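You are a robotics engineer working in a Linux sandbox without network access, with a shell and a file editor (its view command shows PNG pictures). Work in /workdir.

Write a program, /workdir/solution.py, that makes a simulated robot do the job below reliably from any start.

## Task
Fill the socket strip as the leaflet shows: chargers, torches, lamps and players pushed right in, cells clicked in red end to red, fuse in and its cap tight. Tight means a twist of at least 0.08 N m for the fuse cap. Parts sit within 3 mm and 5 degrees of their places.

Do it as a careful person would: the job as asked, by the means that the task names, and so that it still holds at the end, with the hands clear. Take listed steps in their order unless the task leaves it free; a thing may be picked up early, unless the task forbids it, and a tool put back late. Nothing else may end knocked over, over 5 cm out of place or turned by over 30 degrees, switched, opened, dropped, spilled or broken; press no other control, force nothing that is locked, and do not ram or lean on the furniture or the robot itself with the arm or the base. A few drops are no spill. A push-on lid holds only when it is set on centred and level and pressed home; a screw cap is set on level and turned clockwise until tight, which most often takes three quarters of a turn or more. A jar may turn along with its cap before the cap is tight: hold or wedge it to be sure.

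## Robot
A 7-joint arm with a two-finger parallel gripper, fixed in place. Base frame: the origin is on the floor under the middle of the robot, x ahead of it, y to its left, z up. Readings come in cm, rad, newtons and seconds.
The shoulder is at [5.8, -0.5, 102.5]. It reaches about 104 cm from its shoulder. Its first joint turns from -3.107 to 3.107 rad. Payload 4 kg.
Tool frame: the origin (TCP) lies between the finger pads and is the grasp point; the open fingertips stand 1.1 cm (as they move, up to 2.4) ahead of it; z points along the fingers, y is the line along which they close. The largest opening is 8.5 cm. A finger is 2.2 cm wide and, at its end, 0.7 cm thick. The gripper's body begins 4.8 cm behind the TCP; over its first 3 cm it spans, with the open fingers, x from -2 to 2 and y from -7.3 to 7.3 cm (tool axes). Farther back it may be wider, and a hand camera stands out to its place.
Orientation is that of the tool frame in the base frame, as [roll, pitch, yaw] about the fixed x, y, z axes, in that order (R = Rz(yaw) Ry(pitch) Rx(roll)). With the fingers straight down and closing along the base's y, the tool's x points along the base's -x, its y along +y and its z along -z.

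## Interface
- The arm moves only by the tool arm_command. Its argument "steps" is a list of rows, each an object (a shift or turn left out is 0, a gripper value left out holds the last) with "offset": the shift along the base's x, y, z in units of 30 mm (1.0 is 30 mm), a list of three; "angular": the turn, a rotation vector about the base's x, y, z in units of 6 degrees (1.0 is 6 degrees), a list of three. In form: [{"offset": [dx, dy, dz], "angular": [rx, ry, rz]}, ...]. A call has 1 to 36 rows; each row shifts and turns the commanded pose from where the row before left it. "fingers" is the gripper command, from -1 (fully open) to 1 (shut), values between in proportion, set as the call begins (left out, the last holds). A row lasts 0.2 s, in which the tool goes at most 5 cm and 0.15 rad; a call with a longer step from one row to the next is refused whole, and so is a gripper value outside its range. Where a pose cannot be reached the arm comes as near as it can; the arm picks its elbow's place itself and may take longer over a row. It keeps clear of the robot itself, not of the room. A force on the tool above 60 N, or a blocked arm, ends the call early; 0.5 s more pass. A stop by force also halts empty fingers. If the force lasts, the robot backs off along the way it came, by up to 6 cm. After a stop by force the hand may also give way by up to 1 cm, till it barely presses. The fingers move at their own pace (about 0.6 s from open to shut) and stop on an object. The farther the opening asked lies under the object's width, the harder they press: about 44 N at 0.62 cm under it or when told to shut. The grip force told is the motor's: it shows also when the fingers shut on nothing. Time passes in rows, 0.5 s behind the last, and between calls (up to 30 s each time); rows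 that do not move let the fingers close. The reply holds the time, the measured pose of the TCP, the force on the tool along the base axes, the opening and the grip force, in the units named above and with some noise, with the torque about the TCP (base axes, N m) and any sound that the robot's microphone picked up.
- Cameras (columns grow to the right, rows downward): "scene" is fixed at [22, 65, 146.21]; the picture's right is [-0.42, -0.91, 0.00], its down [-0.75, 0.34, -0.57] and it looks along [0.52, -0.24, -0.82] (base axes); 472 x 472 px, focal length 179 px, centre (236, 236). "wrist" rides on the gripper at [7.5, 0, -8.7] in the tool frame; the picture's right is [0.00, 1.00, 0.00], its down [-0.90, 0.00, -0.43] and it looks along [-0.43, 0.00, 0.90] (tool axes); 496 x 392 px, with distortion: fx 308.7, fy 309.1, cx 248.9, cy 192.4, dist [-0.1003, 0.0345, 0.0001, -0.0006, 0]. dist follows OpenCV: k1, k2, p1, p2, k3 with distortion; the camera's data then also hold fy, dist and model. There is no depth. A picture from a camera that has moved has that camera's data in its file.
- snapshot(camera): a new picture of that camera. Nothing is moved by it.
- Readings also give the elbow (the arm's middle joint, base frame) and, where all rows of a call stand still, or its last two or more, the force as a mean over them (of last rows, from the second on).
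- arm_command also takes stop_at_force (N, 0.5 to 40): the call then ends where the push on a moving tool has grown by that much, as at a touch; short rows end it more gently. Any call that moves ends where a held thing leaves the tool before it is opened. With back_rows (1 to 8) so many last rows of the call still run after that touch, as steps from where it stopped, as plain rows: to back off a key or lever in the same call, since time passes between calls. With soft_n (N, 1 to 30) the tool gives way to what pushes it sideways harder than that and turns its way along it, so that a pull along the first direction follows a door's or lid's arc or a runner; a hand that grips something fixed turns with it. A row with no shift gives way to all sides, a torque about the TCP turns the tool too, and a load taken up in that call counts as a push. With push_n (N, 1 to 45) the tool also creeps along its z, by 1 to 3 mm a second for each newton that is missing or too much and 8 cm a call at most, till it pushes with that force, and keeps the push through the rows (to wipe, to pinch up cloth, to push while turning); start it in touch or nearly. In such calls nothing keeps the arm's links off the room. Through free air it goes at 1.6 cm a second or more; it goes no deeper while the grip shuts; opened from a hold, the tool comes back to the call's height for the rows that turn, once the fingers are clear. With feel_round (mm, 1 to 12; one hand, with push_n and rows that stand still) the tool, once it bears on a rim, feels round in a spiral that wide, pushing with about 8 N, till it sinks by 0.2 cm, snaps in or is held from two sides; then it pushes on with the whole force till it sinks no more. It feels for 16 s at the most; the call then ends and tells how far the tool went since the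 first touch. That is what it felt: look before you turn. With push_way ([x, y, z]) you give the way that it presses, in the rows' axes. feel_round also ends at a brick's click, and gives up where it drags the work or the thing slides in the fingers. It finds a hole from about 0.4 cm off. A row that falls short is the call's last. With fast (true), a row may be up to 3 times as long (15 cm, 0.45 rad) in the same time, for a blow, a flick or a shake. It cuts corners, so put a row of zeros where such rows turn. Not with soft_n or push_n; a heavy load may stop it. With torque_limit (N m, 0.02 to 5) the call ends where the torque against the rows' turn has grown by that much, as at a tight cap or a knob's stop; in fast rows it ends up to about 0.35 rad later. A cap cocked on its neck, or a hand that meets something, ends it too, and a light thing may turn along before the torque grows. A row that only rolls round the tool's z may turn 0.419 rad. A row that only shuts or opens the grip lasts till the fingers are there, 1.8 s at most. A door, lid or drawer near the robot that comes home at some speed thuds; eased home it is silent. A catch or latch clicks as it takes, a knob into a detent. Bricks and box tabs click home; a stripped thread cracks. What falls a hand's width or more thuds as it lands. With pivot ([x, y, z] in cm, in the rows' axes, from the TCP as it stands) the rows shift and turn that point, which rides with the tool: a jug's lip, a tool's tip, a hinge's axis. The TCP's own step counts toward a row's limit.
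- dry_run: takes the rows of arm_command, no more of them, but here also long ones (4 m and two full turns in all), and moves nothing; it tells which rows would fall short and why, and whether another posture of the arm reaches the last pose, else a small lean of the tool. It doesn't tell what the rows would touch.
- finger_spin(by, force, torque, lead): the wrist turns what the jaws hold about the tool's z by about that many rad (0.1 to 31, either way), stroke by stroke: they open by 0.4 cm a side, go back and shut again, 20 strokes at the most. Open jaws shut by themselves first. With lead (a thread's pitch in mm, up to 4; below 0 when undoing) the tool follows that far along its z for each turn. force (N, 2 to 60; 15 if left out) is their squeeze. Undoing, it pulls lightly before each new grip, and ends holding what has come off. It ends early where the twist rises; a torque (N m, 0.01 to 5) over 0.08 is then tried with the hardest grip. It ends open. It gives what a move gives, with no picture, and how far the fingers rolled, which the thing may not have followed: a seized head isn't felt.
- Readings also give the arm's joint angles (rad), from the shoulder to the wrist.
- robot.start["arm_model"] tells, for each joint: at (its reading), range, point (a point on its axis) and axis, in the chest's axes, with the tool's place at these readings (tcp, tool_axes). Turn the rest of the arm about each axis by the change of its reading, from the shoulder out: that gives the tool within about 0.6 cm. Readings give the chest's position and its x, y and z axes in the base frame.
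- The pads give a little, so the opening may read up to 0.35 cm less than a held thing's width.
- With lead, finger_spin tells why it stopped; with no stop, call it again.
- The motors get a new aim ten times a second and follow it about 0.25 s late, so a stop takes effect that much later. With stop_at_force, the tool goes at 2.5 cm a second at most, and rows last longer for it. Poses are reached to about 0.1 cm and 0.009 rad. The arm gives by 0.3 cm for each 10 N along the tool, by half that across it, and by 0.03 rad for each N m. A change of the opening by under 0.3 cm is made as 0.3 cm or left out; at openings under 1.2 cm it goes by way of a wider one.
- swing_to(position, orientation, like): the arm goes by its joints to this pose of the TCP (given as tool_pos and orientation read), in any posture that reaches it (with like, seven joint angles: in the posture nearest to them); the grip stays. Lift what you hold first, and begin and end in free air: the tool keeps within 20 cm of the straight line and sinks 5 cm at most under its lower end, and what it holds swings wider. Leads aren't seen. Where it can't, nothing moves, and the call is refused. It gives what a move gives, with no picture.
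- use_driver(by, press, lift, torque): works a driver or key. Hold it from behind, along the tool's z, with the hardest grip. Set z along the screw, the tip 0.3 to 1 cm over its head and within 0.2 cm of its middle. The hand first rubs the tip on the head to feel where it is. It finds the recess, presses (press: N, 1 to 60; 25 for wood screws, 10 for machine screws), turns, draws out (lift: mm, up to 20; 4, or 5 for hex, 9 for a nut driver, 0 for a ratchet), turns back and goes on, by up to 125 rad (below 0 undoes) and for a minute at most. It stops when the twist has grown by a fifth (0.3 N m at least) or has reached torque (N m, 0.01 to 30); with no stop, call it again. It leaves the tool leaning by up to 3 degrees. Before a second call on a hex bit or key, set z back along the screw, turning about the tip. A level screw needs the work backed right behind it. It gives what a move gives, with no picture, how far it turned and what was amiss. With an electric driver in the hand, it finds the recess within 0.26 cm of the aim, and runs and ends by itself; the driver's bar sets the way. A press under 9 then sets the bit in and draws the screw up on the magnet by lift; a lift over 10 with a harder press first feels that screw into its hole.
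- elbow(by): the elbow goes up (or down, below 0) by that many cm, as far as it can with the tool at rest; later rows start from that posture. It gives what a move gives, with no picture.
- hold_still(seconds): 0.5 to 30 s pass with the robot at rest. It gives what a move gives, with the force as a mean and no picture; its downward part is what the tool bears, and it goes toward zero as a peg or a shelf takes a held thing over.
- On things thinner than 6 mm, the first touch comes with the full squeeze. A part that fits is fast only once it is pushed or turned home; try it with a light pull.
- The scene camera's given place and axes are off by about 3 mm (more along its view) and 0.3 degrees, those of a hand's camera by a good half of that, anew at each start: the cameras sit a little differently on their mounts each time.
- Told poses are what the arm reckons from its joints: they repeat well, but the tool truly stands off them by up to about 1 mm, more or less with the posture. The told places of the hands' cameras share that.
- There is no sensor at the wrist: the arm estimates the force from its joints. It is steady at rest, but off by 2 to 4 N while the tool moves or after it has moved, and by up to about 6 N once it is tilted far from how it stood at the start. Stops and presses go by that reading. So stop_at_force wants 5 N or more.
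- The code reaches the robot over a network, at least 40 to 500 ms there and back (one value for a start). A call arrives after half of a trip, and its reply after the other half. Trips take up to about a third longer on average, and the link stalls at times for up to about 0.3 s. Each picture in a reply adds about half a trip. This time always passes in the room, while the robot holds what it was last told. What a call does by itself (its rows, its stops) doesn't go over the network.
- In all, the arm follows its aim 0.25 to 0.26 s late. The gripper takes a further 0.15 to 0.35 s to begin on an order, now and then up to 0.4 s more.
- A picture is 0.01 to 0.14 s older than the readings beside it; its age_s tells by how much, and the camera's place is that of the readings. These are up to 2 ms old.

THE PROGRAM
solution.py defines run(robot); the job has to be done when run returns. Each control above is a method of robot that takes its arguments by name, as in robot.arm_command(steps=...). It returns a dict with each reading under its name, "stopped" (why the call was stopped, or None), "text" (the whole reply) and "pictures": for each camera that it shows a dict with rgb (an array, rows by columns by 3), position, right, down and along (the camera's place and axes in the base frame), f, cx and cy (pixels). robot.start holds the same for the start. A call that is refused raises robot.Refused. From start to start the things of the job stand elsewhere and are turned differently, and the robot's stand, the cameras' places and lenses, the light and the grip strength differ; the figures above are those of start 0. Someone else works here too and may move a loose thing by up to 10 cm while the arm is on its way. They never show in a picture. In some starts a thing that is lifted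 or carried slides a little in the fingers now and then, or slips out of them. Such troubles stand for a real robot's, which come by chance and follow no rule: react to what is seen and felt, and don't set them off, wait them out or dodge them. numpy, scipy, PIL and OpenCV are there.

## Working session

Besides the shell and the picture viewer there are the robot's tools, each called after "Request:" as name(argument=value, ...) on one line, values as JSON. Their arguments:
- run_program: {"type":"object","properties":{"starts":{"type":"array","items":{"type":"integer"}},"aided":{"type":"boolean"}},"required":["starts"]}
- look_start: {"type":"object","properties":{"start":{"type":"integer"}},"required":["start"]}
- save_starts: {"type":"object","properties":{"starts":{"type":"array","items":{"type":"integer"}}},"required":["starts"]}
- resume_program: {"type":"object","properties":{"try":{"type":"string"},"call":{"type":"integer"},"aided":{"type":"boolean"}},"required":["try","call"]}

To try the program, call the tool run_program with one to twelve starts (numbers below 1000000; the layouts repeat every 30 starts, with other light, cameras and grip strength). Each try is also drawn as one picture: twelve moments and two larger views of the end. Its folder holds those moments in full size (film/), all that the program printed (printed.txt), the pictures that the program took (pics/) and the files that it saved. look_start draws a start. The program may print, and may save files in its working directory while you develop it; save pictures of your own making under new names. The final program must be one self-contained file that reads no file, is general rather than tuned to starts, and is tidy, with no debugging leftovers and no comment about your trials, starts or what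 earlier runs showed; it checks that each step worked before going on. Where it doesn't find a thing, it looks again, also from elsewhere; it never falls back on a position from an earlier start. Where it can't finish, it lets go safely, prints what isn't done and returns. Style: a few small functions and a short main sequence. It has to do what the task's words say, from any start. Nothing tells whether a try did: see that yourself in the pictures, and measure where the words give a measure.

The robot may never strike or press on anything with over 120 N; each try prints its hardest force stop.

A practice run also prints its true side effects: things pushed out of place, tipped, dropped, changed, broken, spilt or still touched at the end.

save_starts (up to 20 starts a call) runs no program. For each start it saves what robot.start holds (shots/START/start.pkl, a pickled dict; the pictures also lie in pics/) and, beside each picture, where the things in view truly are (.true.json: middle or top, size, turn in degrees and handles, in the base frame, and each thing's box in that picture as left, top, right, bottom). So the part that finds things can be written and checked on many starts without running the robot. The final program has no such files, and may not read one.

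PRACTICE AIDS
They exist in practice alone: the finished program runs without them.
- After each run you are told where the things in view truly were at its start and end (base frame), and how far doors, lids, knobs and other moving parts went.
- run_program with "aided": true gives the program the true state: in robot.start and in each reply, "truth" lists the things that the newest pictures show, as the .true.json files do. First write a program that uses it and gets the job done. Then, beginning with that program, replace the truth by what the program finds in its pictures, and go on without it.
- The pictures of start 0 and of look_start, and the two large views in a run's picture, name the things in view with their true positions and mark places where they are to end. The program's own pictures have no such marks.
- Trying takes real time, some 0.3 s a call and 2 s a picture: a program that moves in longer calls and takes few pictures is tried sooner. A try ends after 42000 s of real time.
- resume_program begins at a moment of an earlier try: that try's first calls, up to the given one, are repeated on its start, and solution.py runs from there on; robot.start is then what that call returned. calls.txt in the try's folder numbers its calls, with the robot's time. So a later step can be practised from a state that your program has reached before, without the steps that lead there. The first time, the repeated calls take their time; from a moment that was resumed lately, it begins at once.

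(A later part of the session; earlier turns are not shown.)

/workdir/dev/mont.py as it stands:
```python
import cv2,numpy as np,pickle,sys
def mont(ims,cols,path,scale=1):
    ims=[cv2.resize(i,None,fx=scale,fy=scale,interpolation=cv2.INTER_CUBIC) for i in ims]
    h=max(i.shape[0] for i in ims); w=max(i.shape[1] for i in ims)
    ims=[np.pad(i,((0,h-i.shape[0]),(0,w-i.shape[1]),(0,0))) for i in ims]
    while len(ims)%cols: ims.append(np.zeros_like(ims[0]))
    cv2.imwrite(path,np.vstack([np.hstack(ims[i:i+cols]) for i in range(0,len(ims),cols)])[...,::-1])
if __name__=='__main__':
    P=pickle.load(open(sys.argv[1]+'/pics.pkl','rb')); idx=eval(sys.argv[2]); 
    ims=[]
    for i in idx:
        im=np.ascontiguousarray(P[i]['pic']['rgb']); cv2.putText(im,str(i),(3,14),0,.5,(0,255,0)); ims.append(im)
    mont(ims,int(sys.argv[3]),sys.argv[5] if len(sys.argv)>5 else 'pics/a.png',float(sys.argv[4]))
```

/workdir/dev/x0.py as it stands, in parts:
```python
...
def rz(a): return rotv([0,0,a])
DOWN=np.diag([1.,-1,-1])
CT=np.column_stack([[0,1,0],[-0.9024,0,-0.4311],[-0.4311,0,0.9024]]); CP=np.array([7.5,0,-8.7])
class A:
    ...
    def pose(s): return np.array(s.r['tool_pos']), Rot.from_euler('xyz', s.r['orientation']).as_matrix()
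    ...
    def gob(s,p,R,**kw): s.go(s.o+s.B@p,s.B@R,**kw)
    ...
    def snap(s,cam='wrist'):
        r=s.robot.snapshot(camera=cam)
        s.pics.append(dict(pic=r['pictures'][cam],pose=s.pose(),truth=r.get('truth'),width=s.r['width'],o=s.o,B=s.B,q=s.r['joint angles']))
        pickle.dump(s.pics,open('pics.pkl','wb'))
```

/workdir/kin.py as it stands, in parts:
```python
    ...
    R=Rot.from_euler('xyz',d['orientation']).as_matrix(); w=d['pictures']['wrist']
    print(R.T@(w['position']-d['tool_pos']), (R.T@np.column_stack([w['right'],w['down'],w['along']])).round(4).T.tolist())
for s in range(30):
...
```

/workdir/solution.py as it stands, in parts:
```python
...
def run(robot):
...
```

View /workdir/pics/a.png

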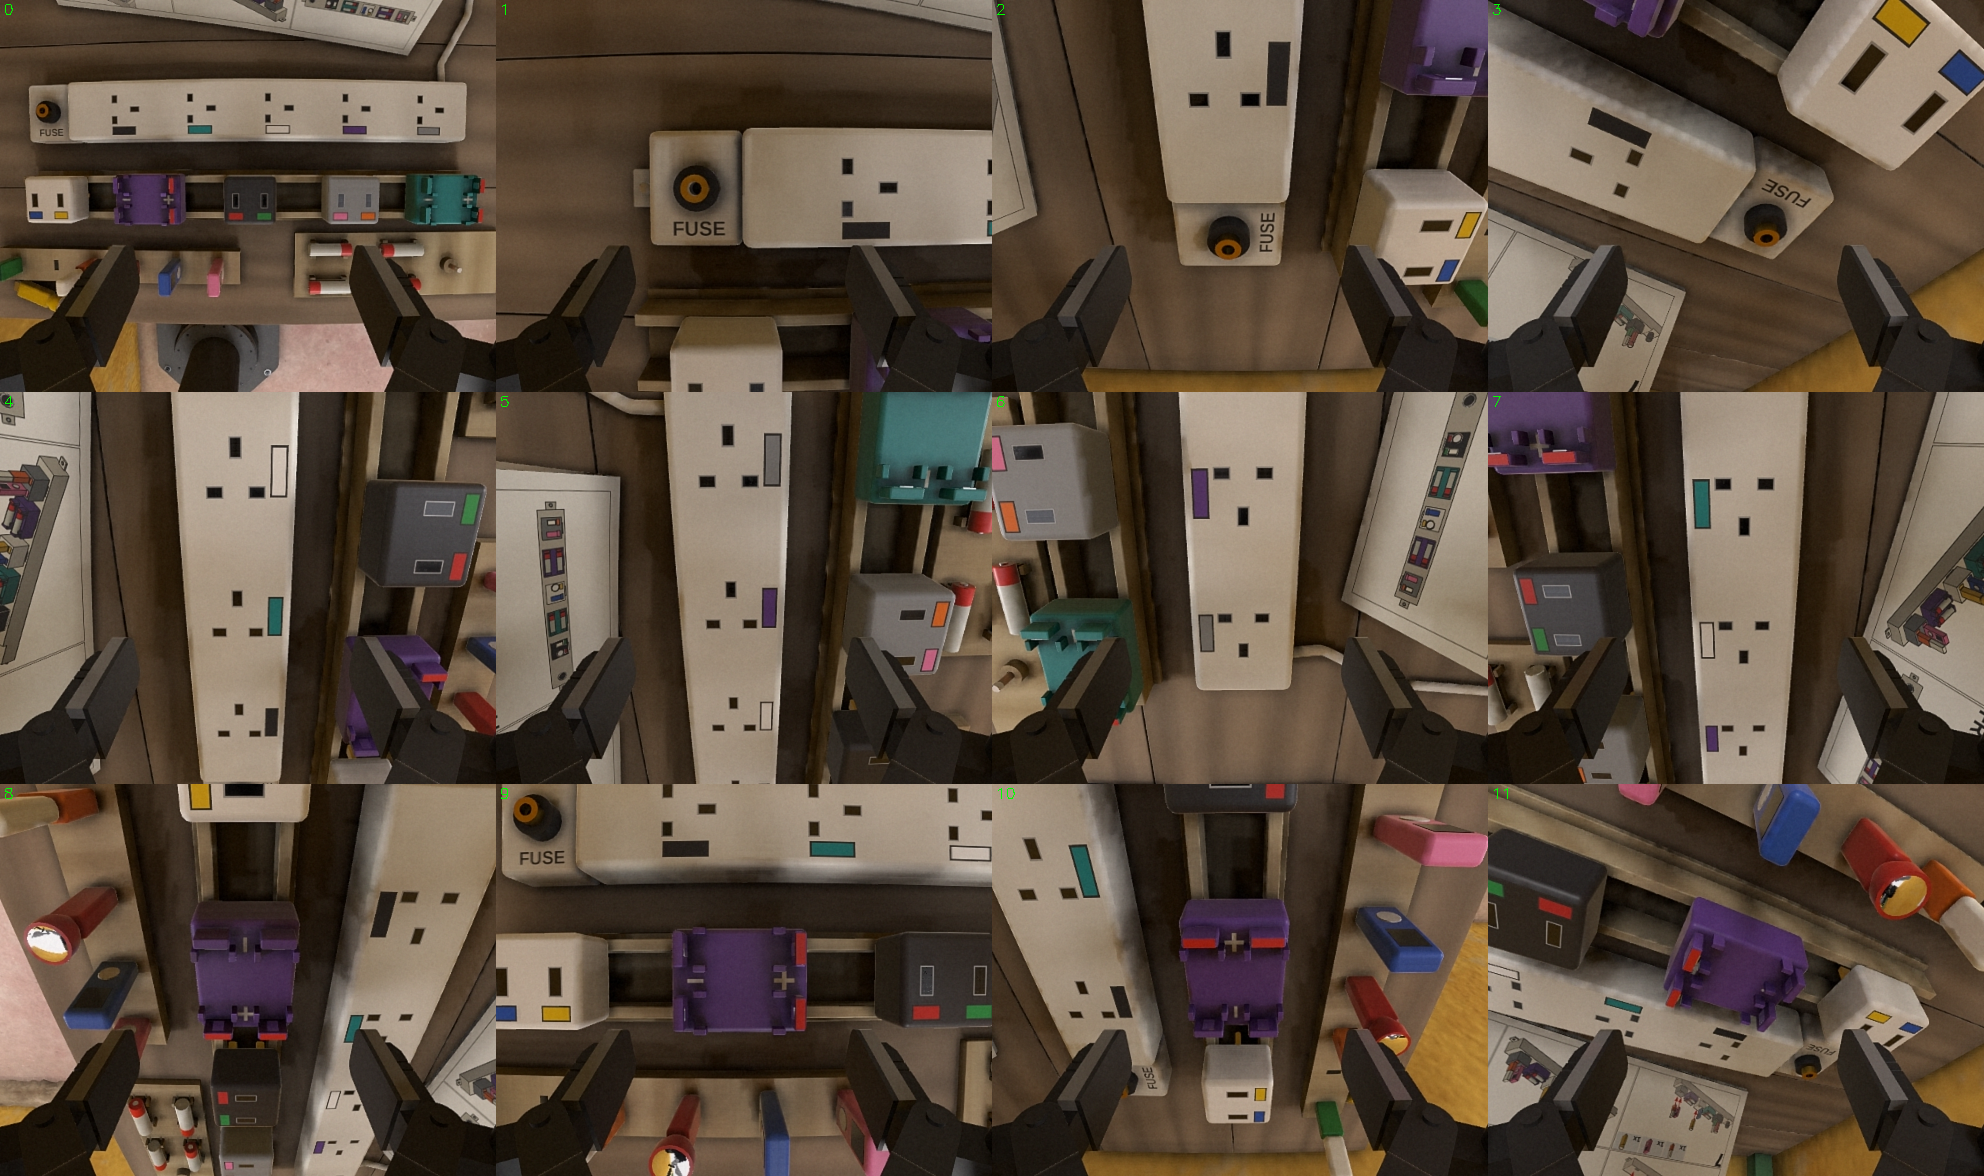

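View /workdir/pics/b.png

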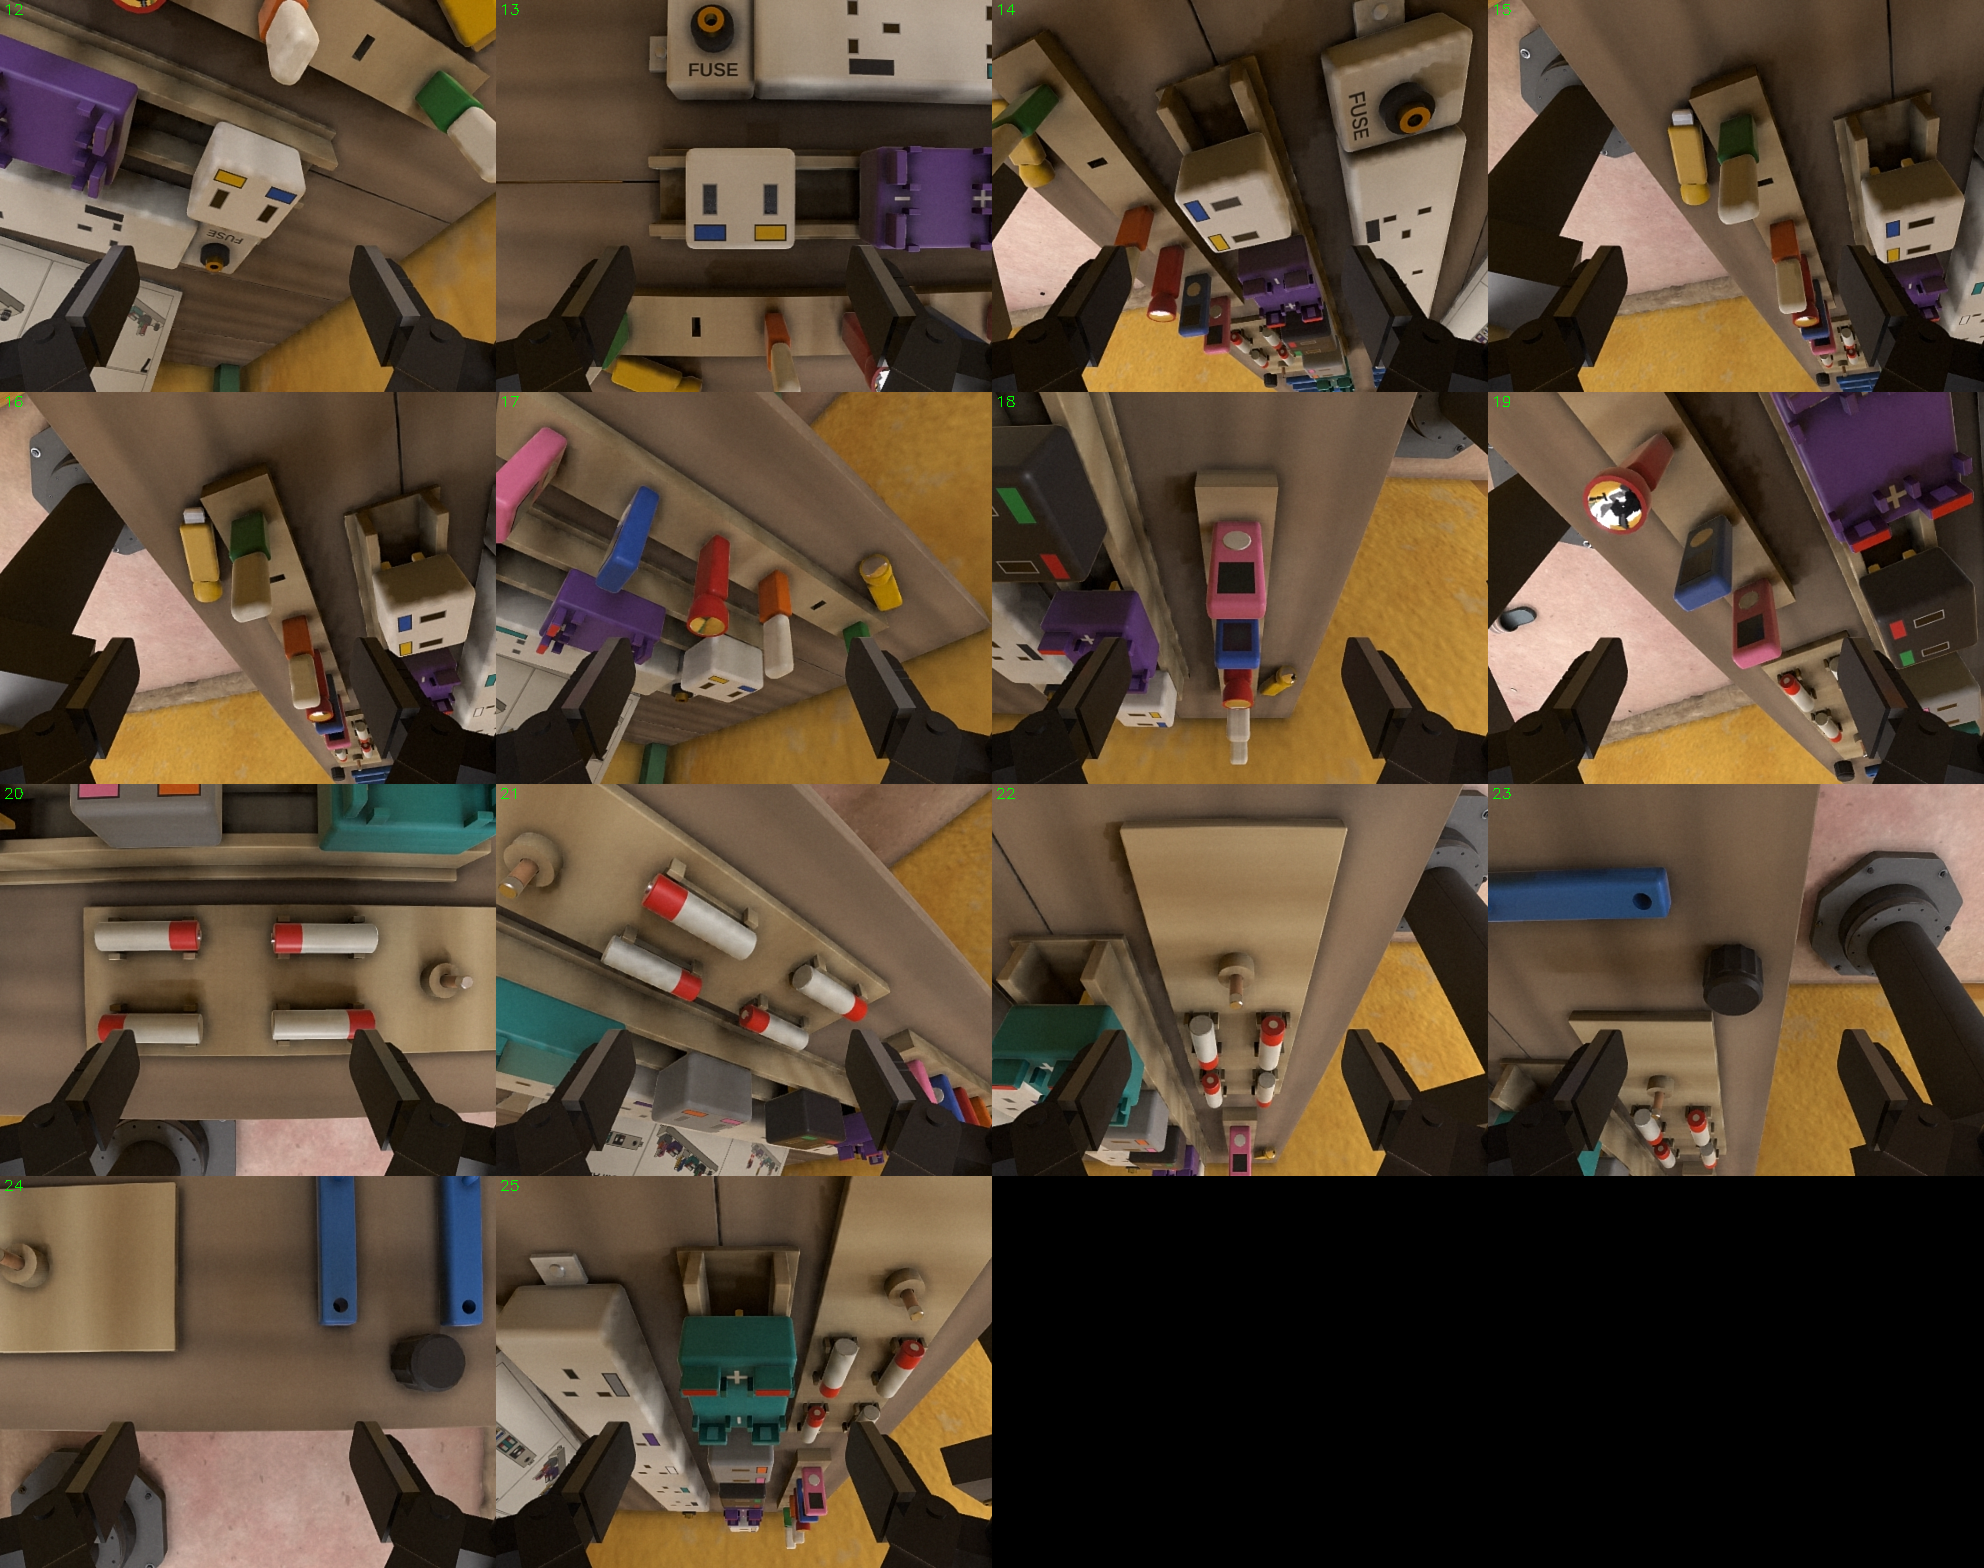

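```bash
cd /workdir
cat > dev/meas.py <<'E'
import cv2,numpy as np,pickle
from scipy.optimize import least_squares
from scipy.spatial.transform import Rotation as Rot
from mont import mont
class C:
    def __init__(s,P):
        p=P['pic']; s.rgb=p['rgb']; s.K=np.array([[p['f'],0,p['cx']],[0,p.get('fy',p['f']),p['cy']],[0,0,1]]); s.d=np.array(p.get('dist',np.zeros(5)),float)
        s.R=P['B'].T@np.column_stack([p['right'],p['down'],p['along']]); s.p=P['B'].T@(p['position']-P['o'])
    def proj(s,X):
        X=np.asarray(X,float); c=(X-s.p)@s.R; x,y=c[...,0]/c[...,2],c[...,1]/c[...,2]; r=np.minimum(x*x+y*y,2.5); k=s.d
        g=1+k[0]*r+k[1]*r*r
        return np.stack([s.K[0,0]*(x*g+2*k[2]*x*y+k[3]*(r+2*x*x))+s.K[0,2], s.K[1,1]*(y*g+k[2]*(r+2*y*y)+2*k[3]*x*y)+s.K[1,2]],-1)
    def ray(s,uv):
        n=cv2.undistortPoints(np.array(uv,float).reshape(-1,1,2),s.K,s.d)[:,0]; d=np.c_[n,np.ones(len(n))]@s.R.T
        return d/np.linalg.norm(d,axis=1,keepdims=True)
    def ortho(s,ax,val,r0,r1,ppc=60,gamma=0.8):
        a,b=[i for i in range(3) if i!=ax]
        A,Bv=np.meshgrid(np.arange(r0[0],r0[1],1/ppc),np.arange(r1[1],r1[0],-1/ppc)); X=np.zeros(A.shape+(3,)); X[...,a]=A;X[...,b]=Bv;X[...,ax]=val
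        uv=s.proj(X).astype(np.float32); im=cv2.remap(s.rgb,uv[...,0],uv[...,1],cv2.INTER_CUBIC)
        im=(255*(im/255.)**gamma).astype(np.uint8); g=im.copy()
        st=1 if ppc>=25 else 5
        for x in range(int(np.ceil(r0[0]/st))*st,int(np.floor(r0[1]))+1,st):
            i=int(round((x-r0[0])*ppc)); cv2.line(g,(i,0),(i,im.shape[0]),(0,255,255),1); cv2.putText(im,str(x),(i+2,12),0,.42,(0,255,0))
        for y in range(int(np.ceil(r1[0]/st))*st,int(np.floor(r1[1]))+1,st):
            j=int(round((r1[1]-y)*ppc)); cv2.line(g,(0,j),(im.shape[1],j),(0,255,255),1); cv2.putText(im,str(y),(2,j-2),0,.42,(0,255,0))
        return cv2.addWeighted(im,.75,g,.25,0)
def load(run): return [C(P) for P in pickle.load(open(f'/workdir/runs/{run}/pics.pkl','rb'))]
def tri(obs):
    A=np.zeros((3,3));b=np.zeros(3)
    for c,uv in obs:
        d=c.ray(uv)[0]; M=np.eye(3)-np.outer(d,d); A+=M;b+=M@c.p
    X=np.linalg.solve(A,b); return X.round(2),[np.round(c.proj(X)-uv,1).tolist() for c,uv in obs]
E
cd dev; python3 -c "
from meas import *
V=load('005_start1')
print('earth0',tri([(V[0],(134,109)),(V[1],(888-496,187)),(V[2],(1223-992,44)),(V[3],(1581-1488,157)),(V[4],(239,709-392)),(V[9],(707-496,809-784))]))
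print('earth2',tri([(V[0],(289,108)),(V[4],(235,447-392)),(V[5],(733-496,703-392)),(V[7],(1743-1488,657-392))]))
print('earth4',tri([(V[0],(439,110)),(V[6],(1243-992,650-392)),(V[5],(727-496,435-392))]))
print('fuse',tri([(V[1],(695-496,188)),(V[2],(1228-992,243)),(V[3],(1765-1488,236)),(V[13],(711-496,18)),(V[14],(1414-992,119))]))
mont([V[1].ortho(2,77.3,(-26,-8),(4,14),50),V[0].ortho(2,77.3,(-28,28),(-16,22),16)],1,'../pics/a.png')
"
```

```text
earth0 (array([-12.51,   9.53,  77.28]), [[0.4, -2.8], [2.9, -3.0], [6.9, 0.1], [7.4, -3.1], [3.7, 0.1], [0.8, -5.5]])
earth2 (array([ 3.93,  9.56, 77.43]), [[1.1, -3.3], [5.2, -2.1], [3.9, 0.8], [3.1, -3.0]])
earth4 (array([20.27,  9.53, 77.39]), [[2.2, -2.0], [2.4, -3.9], [6.9, -0.9]])
fuse (array([-22.42,   9.55,  77.66]), [[3.8, -3.9], [4.6, 2.4], [5.4, -2.2], [4.2, -2.7], [3.3, -2.9]])
```

```bash
cd /workdir/dev; cat > ba0.py <<'E'
from meas import *
import copy
V=load('005_start1')
# auto-detect dark holes on the strip and bundle-adjust
holes=[]
for k in range(5):
    u=-12.5+8.2*k; holes+=[(u,9.53,77.3),(u-2.22,9.53+1.11,77.3),(u-2.22,9.53-1.11,77.3)]
holes=np.array(holes); obs=[]
for i,c in enumerate(V):
    g=cv2.cvtColor(c.rgb,cv2.COLOR_RGB2GRAY).astype(np.float32); bg=cv2.medianBlur(g.astype(np.uint8),51)
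    m=(g<0.55*bg).astype(np.uint8); n,l,st,ce=cv2.connectedComponentsWithStats(m)
    for j,h in enumerate(holes):
        if ((h-c.p)@c.R)[2]<5: continue
        uv=c.proj(h); dist=np.linalg.norm(h-c.p); ea=0.8*0.5*(308/dist)**2*abs((h-c.p)[2])/dist
        d=np.linalg.norm(ce-uv,axis=1); k=d.argmin()
        if d[k]<10 and .5*ea<st[k,4]<2*ea and 12<uv[0]<484 and 12<uv[1]<380 and dist<30: obs.append((i,j,ce[k]))
print(len(obs))
def cams(x):
    out=[]
    for c in V:
        d=copy.copy(c); d.p=c.p+c.R@x[:3]; d.R=c.R@Rot.from_rotvec(x[3:6]).as_matrix(); out.append(d)
    return out
def res(x):
    cs=cams(x); H=x[6:].reshape(-1,3)
    return np.concatenate([cs[i].proj(H[j])-uv for i,j,uv in obs])
r=least_squares(res,np.r_[np.zeros(6),holes.ravel()],loss='soft_l1',f_scale=0.5)
print(r.x[:3],np.degrees(r.x[3:6])); print(r.x[6:].reshape(-1,3).round(2)); e=res(r.x).reshape(-1,2); print(np.median(abs(e)))
for i in range(len(V)):
    k=[n for n,o in enumerate(obs) if o[0]==i]
    if k: print(i,len(k),e[k].mean(0).round(2),e[k].std(0).round(2))
P=pickle.load(open('/workdir/runs/005_start1/pics.pkl','rb'))
for i in (0,5,9):
  p,R=P[i]['pose']; cc=cams(r.x)[i]; B=P[i]['B']; print(R.T@(P[i]['pic']['position']-p), R.T@(B@cc.p+P[i]['o']-p), (R.T@B@cc.R).T.round(4).tolist())
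np.save('cal5.npy',r.x[:6])
E
python3 ba0.py
```

```text
78
[ 0.23633297 -0.19087325  0.07635019] [ 0.18110578 -0.01411149  0.06837697]
[[-12.34   9.58  77.04]
 [-14.57  10.7   77.04]
 [-14.57   8.48  77.04]
 [ -4.14   9.59  77.05]
 [ -6.37  10.71  77.02]
 [ -6.36   8.49  77.02]
 [  4.05   9.6   77.04]
 [  1.84  10.71  77.05]
 [  1.84   8.48  77.04]
 [ 12.24   9.6   77.02]
 [ 10.04  10.71  77.03]
 [ 10.03   8.48  77.03]
 [ 20.46   9.61  77.05]
 [ 18.23  10.73  77.03]
 [ 18.22   8.49  77.03]]
0.12312992171339943
1 3 [0.17 0.14] [0.11 0.11]
2 3 [-0.11  0.16] [0.08 0.12]
3 3 [ 0.14 -0.01] [0.08 0.09]
4 9 [ 0.04 -0.12] [0.18 0.17]
5 9 [ 0.1  -0.02] [0.22 0.17]
6 6 [-0.01  0.04] [0.18 0.06]
7 9 [-0.13 -0.12] [0.17 0.2 ]
8 7 [0.29 0.13] [0.13 0.11]
9 4 [ 0.   -0.04] [0.12 0.11]
10 5 [-0.13 -0.13] [0.1 0.1]
11 8 [-0.04  0.18] [0.09 0.11]
12 2 [-0.1  -0.05] [0.04 0.03]
13 1 [-0.07  0.18] [0. 0.]
14 4 [-0.26 -0.16] [0.13 0.11]
18 1 [0.71 0.21] [0. 0.]
25 4 [-0.17 -0.06] [0.2  0.06]
[ 7.5524712  -0.08325827 -8.75425879] [ 7.69164406  0.1535115  -8.60368258] [[-0.0034, 1.0, -0.0013], [-0.9047, -0.0035, -0.426], [-0.426, -0.0002, 0.9047]]
[ 7.36970863 -0.06770632 -8.78717876] [ 7.50949235  0.16897628 -8.6370111 ] [[-0.0024, 1.0, -0.0015], [-0.9058, -0.0028, -0.4236], [-0.4236, 0.0002, 0.9058]]
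[ 7.54329224 -0.16103746 -8.69773586] [ 7.68295117  0.07500557 -8.54642707] [[0.0008, 1.0, -0.0002], [-0.9033, 0.0006, -0.429], [-0.429, 0.0005, 0.9033]]
```

```bash
cd /workdir
cd dev; python3 -c "
import pickle,numpy as np
from scipy.spatial.transform import Rotation as Rot
P=pickle.load(open('/workdir/runs/005_start1/pics.pkl','rb'))
for x in P:
  p,R=x['pose']; w=x['pic']; C=R.T@np.column_stack([w['right'],w['down'],w['along']])
  print((R.T@(w['position']-p)).round(2), np.degrees(Rot.from_matrix(C).as_euler('xyz')).round(2), w['age_s'])
"
```

```text
[ 7.55 -0.08 -8.75] [-2.539e+01  6.000e-02  9.012e+01] 0.048
[ 7.54 -0.18 -8.71] [-2.550e+01  1.000e-02  9.007e+01] 0.021
[ 7.43 -0.07 -8.63] [-2.555e+01  4.000e-02  9.000e+01] 0.028
[ 7.41 -0.09 -8.71] [-2.547e+01  8.000e-02  8.991e+01] 0.028
[ 7.39 -0.03 -8.71] [-2.547e+01  3.000e-02  9.024e+01] 0.018
[ 7.37 -0.07 -8.79] [-2.524e+01  7.000e-02  9.007e+01] 0.027
[ 7.64  0.04 -8.68] [-2.549e+01  1.000e-02  9.002e+01] 0.05
[ 7.69  0.11 -8.74] [-25.2   -0.09  89.92] 0.022
[ 7.58  0.05 -8.72] [-2.545e+01 -5.000e-02  9.003e+01] 0.031
[ 7.54 -0.16 -8.7 ] [-2.558e+01 -1.000e-02  8.989e+01] 0.049
[ 7.49 -0.04 -8.64] [-2.565e+01  4.000e-02  9.008e+01] 0.043
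[ 7.45  0.05 -8.57] [-2.553e+01  2.000e-02  9.018e+01] 0.03
[ 7.43  0.05 -8.65] [-25.54   0.18  89.96] 0.018
[ 7.67 -0.19 -8.67] [-2.543e+01  3.000e-02  8.990e+01] 0.047
[ 7.64  0.05 -8.82] [-2.539e+01 -2.000e-02  9.020e+01] 0.044
[ 7.62 -0.04 -8.79] [-25.46  -0.2   89.92] 0.029
[ 7.65  0.04 -8.76] [-2.546e+01 -1.000e-02  9.002e+01] 0.049
[ 7.38 -0.01 -8.61] [-2.546e+01  5.000e-02  8.994e+01] 0.026
[ 7.38 -0.13 -8.66] [-2.547e+01  1.000e-02  8.997e+01] 0.049
[ 7.63  0.   -8.74] [-2.546e+01 -5.000e-02  9.010e+01] 0.048
[ 7.61 -0.14 -8.68] [-2.551e+01 -1.000e-02  9.000e+01] 0.025
[ 7.35  0.02 -8.69] [-2.545e+01  2.000e-02  9.013e+01] 0.034
[ 7.43 -0.06 -8.68] [-2.556e+01  1.000e-02  9.011e+01] 0.02
[ 7.34 -0.05 -8.75] [-2.535e+01  3.000e-02  9.004e+01] 0.045
[ 7.58 -0.22 -8.67] [-2.546e+01 -6.000e-02  8.996e+01] 0.036
[ 7.42 -0.08 -8.66] [-2.552e+01 -2.000e-02  9.000e+01] 0.035
```

```bash
cd /workdir/dev; python3 -c "
import pickle,numpy as np
from scipy.spatial.transform import Rotation as Rot
P=pickle.load(open('/workdir/runs/005_start1/pics.pkl','rb'))
A=[];b=[]
for x in P:
  p,R=x['pose']; w=x['pic']
  A.append(np.c_[R,np.eye(3)]); b.append(w['position']-p)
A=np.vstack(A);b=np.concatenate(b); s=np.linalg.lstsq(A,b,rcond=None)[0]; print(s.round(3)); e=(A@s-b).reshape(-1,3)
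for x,ei in zip(P,e):
  p,R=x['pose']; w=x['pic']; CT=np.column_stack([[0,1,0],[-0.9024,0,-0.4311],[-0.4311,0,0.9024]])
  print((w['position']-p-R@[7.5,0,-8.7]).round(2), ei.round(2), np.degrees(Rot.from_matrix(np.column_stack([w['right'],w['down'],w['along']])@(R@CT).T).as_rotvec()).round(2))
"; sed -n 1,12p ../runs/005_start1/calls.txt; cat ../runs/005_start1/pics/0[0-3]*wrist.json | head -c 1200
```

```text
[ 7.518 -0.023 -8.699 -0.034  0.13   0.016]
[-0.04  0.08  0.07] [-0.    0.08 -0.05] [ 0.09 -0.11 -0.14]
[-0.11  0.15  0.02] [ 0.07  0.   -0.  ] [ 0.03 -0.01 -0.07]
[-0.    0.1  -0.06] [-0.    0.03  0.07] [-0.01  0.04 -0.  ]
[0.11 0.06 0.03] [-0.12  0.05 -0.02] [-0.05  0.07  0.11]
[-0.06  0.1  -0.  ] [0.05 0.03 0.02] [-0.06 -0.04 -0.25]
[-0.05  0.15  0.07] [ 0.04 -0.01 -0.06] [-0.25 -0.16 -0.08]
[-0.07  0.13 -0.01] [ 0.01 -0.    0.03] [ 0.04  0.02 -0.02]
[-0.06  0.21  0.06] [-0.01 -0.09 -0.04] [0.18 0.29 0.09]
[-0.02  0.09  0.01] [-0.04  0.03  0.01] [ 0.03  0.09 -0.03]
[-0.08  0.14  0.01] [0.05 0.01 0.01] [-0.06  0.01  0.1 ]
[ 0.02  0.04 -0.06] [-0.02  0.09  0.07] [ 0.04  0.12 -0.07]
[-0.02  0.1  -0.11] [0.   0.   0.12] [ 0.02  0.07 -0.16]
[-0.01  0.1  -0.02] [-0.01  0.01  0.03] [0.06 0.14 0.1 ]
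[-0.02  0.25  0.04] [-0.02 -0.1  -0.02] [ 0.03 -0.12  0.09]
[-0.03  0.17  0.07] [-0.03 -0.04 -0.06] [ 0.15  0.01 -0.19]
[-0.09  0.11  0.05] [ 0.03  0.02 -0.04] [-0.02  0.23  0.01]
[-0.03  0.17  0.01] [-0.03 -0.03 -0.  ] [ 0.07  0.03 -0.02]
[ 0.02  0.14 -0.03] [-0.04 -0.03  0.04] [-0.07  0.03  0.08]
[-0.    0.18  0.02] [-0.   -0.05 -0.01] [-0.05 -0.05  0.03]
[-0.03  0.13  0.  ] [-0.03  0.01  0.01] [ 0.07  0.04 -0.11]
[-0.02  0.18  0.02] [-0.02 -0.02  0.  ] [ 0.02 -0.01  0.  ]
[-0.    0.14  0.05] [-0.01 -0.03 -0.04] [-0.08  0.08 -0.11]
[-0.01  0.09  0.01] [0.   0.04 0.  ] [-0.02  0.06 -0.09]
[-0.06  0.13  0.1 ] [ 0.06  0.01 -0.09] [-0.16 -0.1  -0.03]
[-0.1   0.21  0.  ] [ 0.06 -0.05  0.02] [ 0.08 -0.03  0.06]
[-0.    0.12 -0.  ] [-0.    0.02  0.01] [ 0.01 -0.02 -0.01]
1 5.5 s arm_command
2 7.3 s arm_command
3 8.5 s arm_command
4 9.7 s arm_command
5 10.8 s arm_command
6 12.0 s arm_command
7 13.1 s arm_command
8 14.2 s arm_command
9 15.4 s arm_command
10 16.5 s arm_command
11 17.6 s arm_command
12 18.7 s arm_command
{"position": [-1.62, 37.26, 115.55], "right": [-0.0014, 1.0, -0.0], "down": [0.9028, 0.0012, 0.43], "along": [0.43, 0.0006, -0.9028], "f": 308.7, "cx": 248.9, "cy": 192.4, "fy": 309.1, "dist": [-0.1003, 0.0345, 0.0001, -0.0006, 0], "model": "radial", "age_s": 0.036}{"position": [53.86, 36.81, 109.92], "right": [0.7084, -0.7057, -0.0097], "down": [-0.7026, -0.7066, 0.0841], "along": [-0.0662, -0.0528, -0.9964], "f": 308.7, "cx": 248.9, "cy": 192.4, "fy": 309.1, "dist": [-0.1003, 0.0345, 0.0001, -0.0006, 0], "model": "radial", "age_s": 0.048}{"position": [44.14, 55.64, 92.99], "right": [0.7055, -0.7087, 0.0058], "down": [-0.7085, -0.7051, 0.0301], "along": [-0.0173, -0.0253, -0.9995], "f": 308.7, "cx": 248.9, "cy": 192.4, "fy": 309.1, "dist": [-0.1003, 0.0345, 0.0001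, -0.0006, 0], "model": "radial", "age_s": 0.021}{"position": [49.89, 49.18, 90.65], "right": [-0.7069, -0.7073, -0.0009], "down": [-0.6124, 0.6114, 0.5012], "along": [-0.3539, 0.3549, -0.8653], "f": 308.7, "cx": 248.9, "cy": 192.4, "fy": 309.1, "dist": [-0.1003, 0.0345, 0.0001, -0.0006, 0], "model": "radial", "age_s": 0.028}{"position": [41.06, 44.62, 88.95], "right": [-0.9652, 0.2618, 0.0025], "down": [0.2013, 0.7362, 0
```

```bash
cd /workdir
cat dev/x0.py - > solution.py <<'E'
def run(robot):
    a=A(robot)
    R=rz(0)@DOWN; p=np.array([0,9.6,92.]); a.gob(p,R)
    def show(n):
        q,Q=a.pose(); print(n,a.r['time_s'],(a.B.T@(q-a.o)-p).round(2),np.degrees(Rot.from_matrix(a.B.T@Q@R.T).as_rotvec()).round(2),a.r['ft_force'],a.r['ft_torque'],a.r['width'],a.r['finger_force'])
    def step(d,n=1,z=0,**kw):
        a.r=robot.arm_command(steps=[dict(offset=list(a.B@d/3/n))]*n+[{}]*z,**kw); show(str(d))
    for i in range(3): a.r=robot.hold_still(seconds=.5); show('hold')
    for i in range(4):
        step(np.array([.05,0,0])); a.r=robot.hold_still(seconds=.5); show('   hold')
    for i in range(4):
        step(np.array([0,.05,0]),z=2); a.r=robot.hold_still(seconds=.5); show('   hold')
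    for i in range(3):
        step(np.array([0,0,-2.]),n=3,z=3); a.r=robot.hold_still(seconds=.5); show('   hold')
    step(np.array([-.2,-.2,6]),n=3,z=3); a.r=robot.hold_still(seconds=.5); show('   hold')
    for i in range(3):
        step(np.array([0,0,-2.]),n=3,stop_at_force=8); a.r=robot.hold_still(seconds=.5); show('   hold')
    step(np.array([0,0,6]),n=3,z=3); a.r=robot.hold_still(seconds=.5); show('   hold')
    for i in range(3):
        step(np.array([10,0,0.]),n=3,z=3); step(np.array([-10,0,0.]),n=3,z=3); a.r=robot.hold_still(seconds=.5); show('   hold')
    a.gob(np.array([0,9.6,82.]),R)
    for f in (-1,-.6,-.2,.2,.5,.7,.85,1):
        a.r=robot.arm_command(steps=[{}],fingers=f); show(f); a.snap()
    print(a.r['text'])
    a.gob(np.array([0,9.6,100.]),R,fingers=-1)
    print(robot.dry_run(steps=[dict(offset=[10,0,0])]))
    print(robot.elbow(by=10)['text'])
E
```

```text
(no output)
```

Request:
run_program(starts=[1], aided=true)

```text
start 1: the program ran to its end; ended at 100 s after 65 calls; force stops 0; side effects: none; picture: runs/006_start1/film.png
truly, at the start (base frame, cm): fuse middle [62.9, 11.3, 75.1], turned -45.0 degrees; black usb charger middle [51.7, 34.5, 76.7], turned -45.0 degrees; red usb torch middle [36.0, 38.2, 77.1], turned -45.0 degrees; green usb lamp middle [25.4, 48.8, 77.7], turned -45.0 degrees; teal cell charger middle [66.4, 19.9, 76.9], turned -45.0 degrees; rechargeable cell middle [53.9, 23.5, 74.9], turned -45.0 degrees; rechargeable cell middle [50.7, 20.3, 74.9], turned 135.0 degrees; white usb charger middle [37.0, 49.2, 76.7], turned -45.0 degrees; blue usb player middle [39.6, 34.7, 76.9], turned -45.0 degrees; yellow usb torch middle [23.7, 44.7, 73.8], turned 117.0 degrees; purple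 cell charger middle [44.3, 41.9, 76.9], turned -45.0 degrees; rechargeable cell middle [59.8, 17.4, 74.9], turned 135.0 degrees; rechargeable cell middle [56.8, 14.4, 74.9], turned -45.0 degrees; grey usb charger middle [59.1, 27.2, 76.7], turned -45.0 degrees; pink usb player middle [43.1, 31.1, 76.9], turned -45.0 degrees; orange usb lamp middle [32.5, 41.7, 77.7], turned -45.0 degrees
truly, at the end (base frame, cm): black usb charger middle [51.7, 34.5, 76.7], turned -45.0 degrees; red usb torch middle [36.0, 38.2, 77.1], turned -45.0 degrees; green usb lamp middle [25.4, 48.8, 77.7], turned -45.0 degrees; teal cell charger middle [66.4, 19.9, 76.9], turned -45.0 degrees; rechargeable cell middle [53.9, 23.5, 74.9], turned -45.0 degrees; rechargeable cell middle [50.7, 20.3, 74.9], turned 135.0 degrees; white usb charger middle [37.0, 49.2, 76.7], turned -45.0 degrees; blue usb player middle [39.6, 34.7, 76.9], turned -45.0 degrees; yellow usb torch middle [23.7, 44.7, 73.8], turned 117.0 degrees; purple cell charger middle [44.3, 41.9, 76.9], turned -45.0 degrees; rechargeable cell middle [59.8, 17.4, 74.9], turned 135.0 degrees; rechargeable cell middle [56.8, 14.4, 74.9], turned -45.0 degrees; grey usb charger middle [59.1, 27.2, 76.7], turned -45.0 degrees; pink usb player middle [43.1, 31.1, 76.9], turned -45.0 degrees; orange usb lamp middle [32.5, 41.7, 77.7], turned -45.0 degrees; fuse cap middle [66.6, 0.3, 74.1], turned 45.0 degrees
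.6]}, {'name': 'red usb torch', 'centre': [36.0, 38.2, 77.1], 'size': [2.1, 2.1, 6.9], 'yaw': -45.0, 'tilt': 0, 'foot_top_z': [73.7, 80.6]}, {'name': 'green usb lamp', 'centre': [25.4, 48.8, 77.7], 'size': [1.2, 2.0, 8.1], 'yaw': -45.0, 'tilt': 0, 'foot_top_z': [73.7, 81.8]}, {'name': 'teal cell charger', 'centre': [66.4, 19.9, 76.9], 'size': [6.8, 5.2, 6.3], 'yaw': -45.0, 'tilt': 0, 'foot_top_z': [73.7, 80.0]}, {'name': 'rechargeable cell', 'centre': [50.7, 20.3, 74.9], 'size': [5.0, 1.4, 1.4], 'yaw': 135.0, 'tilt': 8, 'foot_top_z': [74.1, 75.7]}, {'name': 'white usb charger', 'centre': [37.0, 49.2, 76.7], 'size': [5.2, 4.8, 5.9], 'yaw': -45.0, 'tilt': 0, 'foot_top_z': [73.7, 79.6]}, {'name': 'blue usb player', 'centre': [39.6, 34.7, 76.9], 'size': [1.2, 2.5, 6.5], 'yaw': -45.0, 'tilt': 0, 'foot_top_z': [73.7, 80.2]}, {'name': 'yellow usb torch', 'centre': [23.7, 44.7, 73.8], 'size': [2.1, 2.1, 6.9], 'yaw': 117.0, 'tilt': 85, 'foot_top_z': [72.5, 75.2]}, {'name': 'purple cell charger', 'centre': [44.3, 41.9, 76.9], 'size': [6.8, 5.2, 6.3], 'yaw': -45.0, 'tilt': 0, 'foot_top_z': [73.7, 80.0]}, {'name': 'rechargeable cell', 'centre': [59.8, 17.4, 74.9], 'size': [5.0, 1.4, 1.4], 'yaw': 135.0, 'tilt': 8, 'foot_top_z': [74.1, 75.7]}, {'name': 'rechargeable cell', 'centre': [56.8, 14.4, 74.9], 'size': [5.0, 1.4, 1.4], 'yaw': -45.0, 'tilt': 8, 'foot_top_z': [74.1, 75.7]}, {'name': 'grey usb charger', 'centre': [59.1, 27.2, 76.7], 'size': [5.2, 4.8, 5.9], 'yaw': -45.0, 'tilt': 0, 'foot_top_z': [73.7, 79.6]}, {'name': 'pink usb player', 'centre': [43.1, 31.1, 76.9], 'size': [1.2, 2.5, 6.5], 'yaw': -45.0, 'tilt': 0, 'foot_top_z': [73.7, 80.2]}, {'name': 'orange usb lamp', 'centre': [32.5, 41.7, 77.7], 'size': [1.2, 2.0, 8.1], 'yaw': -45.0, 'tilt': 0, 'foot_top_z': [73.7, 81.8]},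 {'name': 'fuse cap', 'centre': [66.6, 0.3, 74.1], 'size': [2.7, 2.7, 2.2], 'yaw': 45.0, 'tilt': 0, 'foot_top_z': [73.0, 75.2]}, {'name': 'leaflet', 'centre': [71.9, 55.7, 86.3], 'size': [42.0, 19.3, 26.5], 'yaw': -54.0, 'tilt': 0, 'foot_top_z': [73.0, 99.5]}], 'pictures': {}}
time_s: 99.4
tool_pos: [58.48, 41.41, 99.92]
orientation: [-3.141, -0.002, -0.787]
ft_force: [1.0, 1.3, -1.8]
ft_torque: [-0.36, 0.08, 0.08]
width: 8.53
finger_force: 0.1
joint angles: [0.764, 1.044, 0.651, 0.332, -0.571, 1.824, -1.346]
elbow: [32.9, 24.81, 123.29]
out of reach, approached as far as the arm can: row 1
chest position: [-0.01, -0.0, 102.48]
chest axes: [[1.0, 0.0, 0.0], [0.0, 1.0, 0.0], [0.0, 0.0, 1.0]]
```

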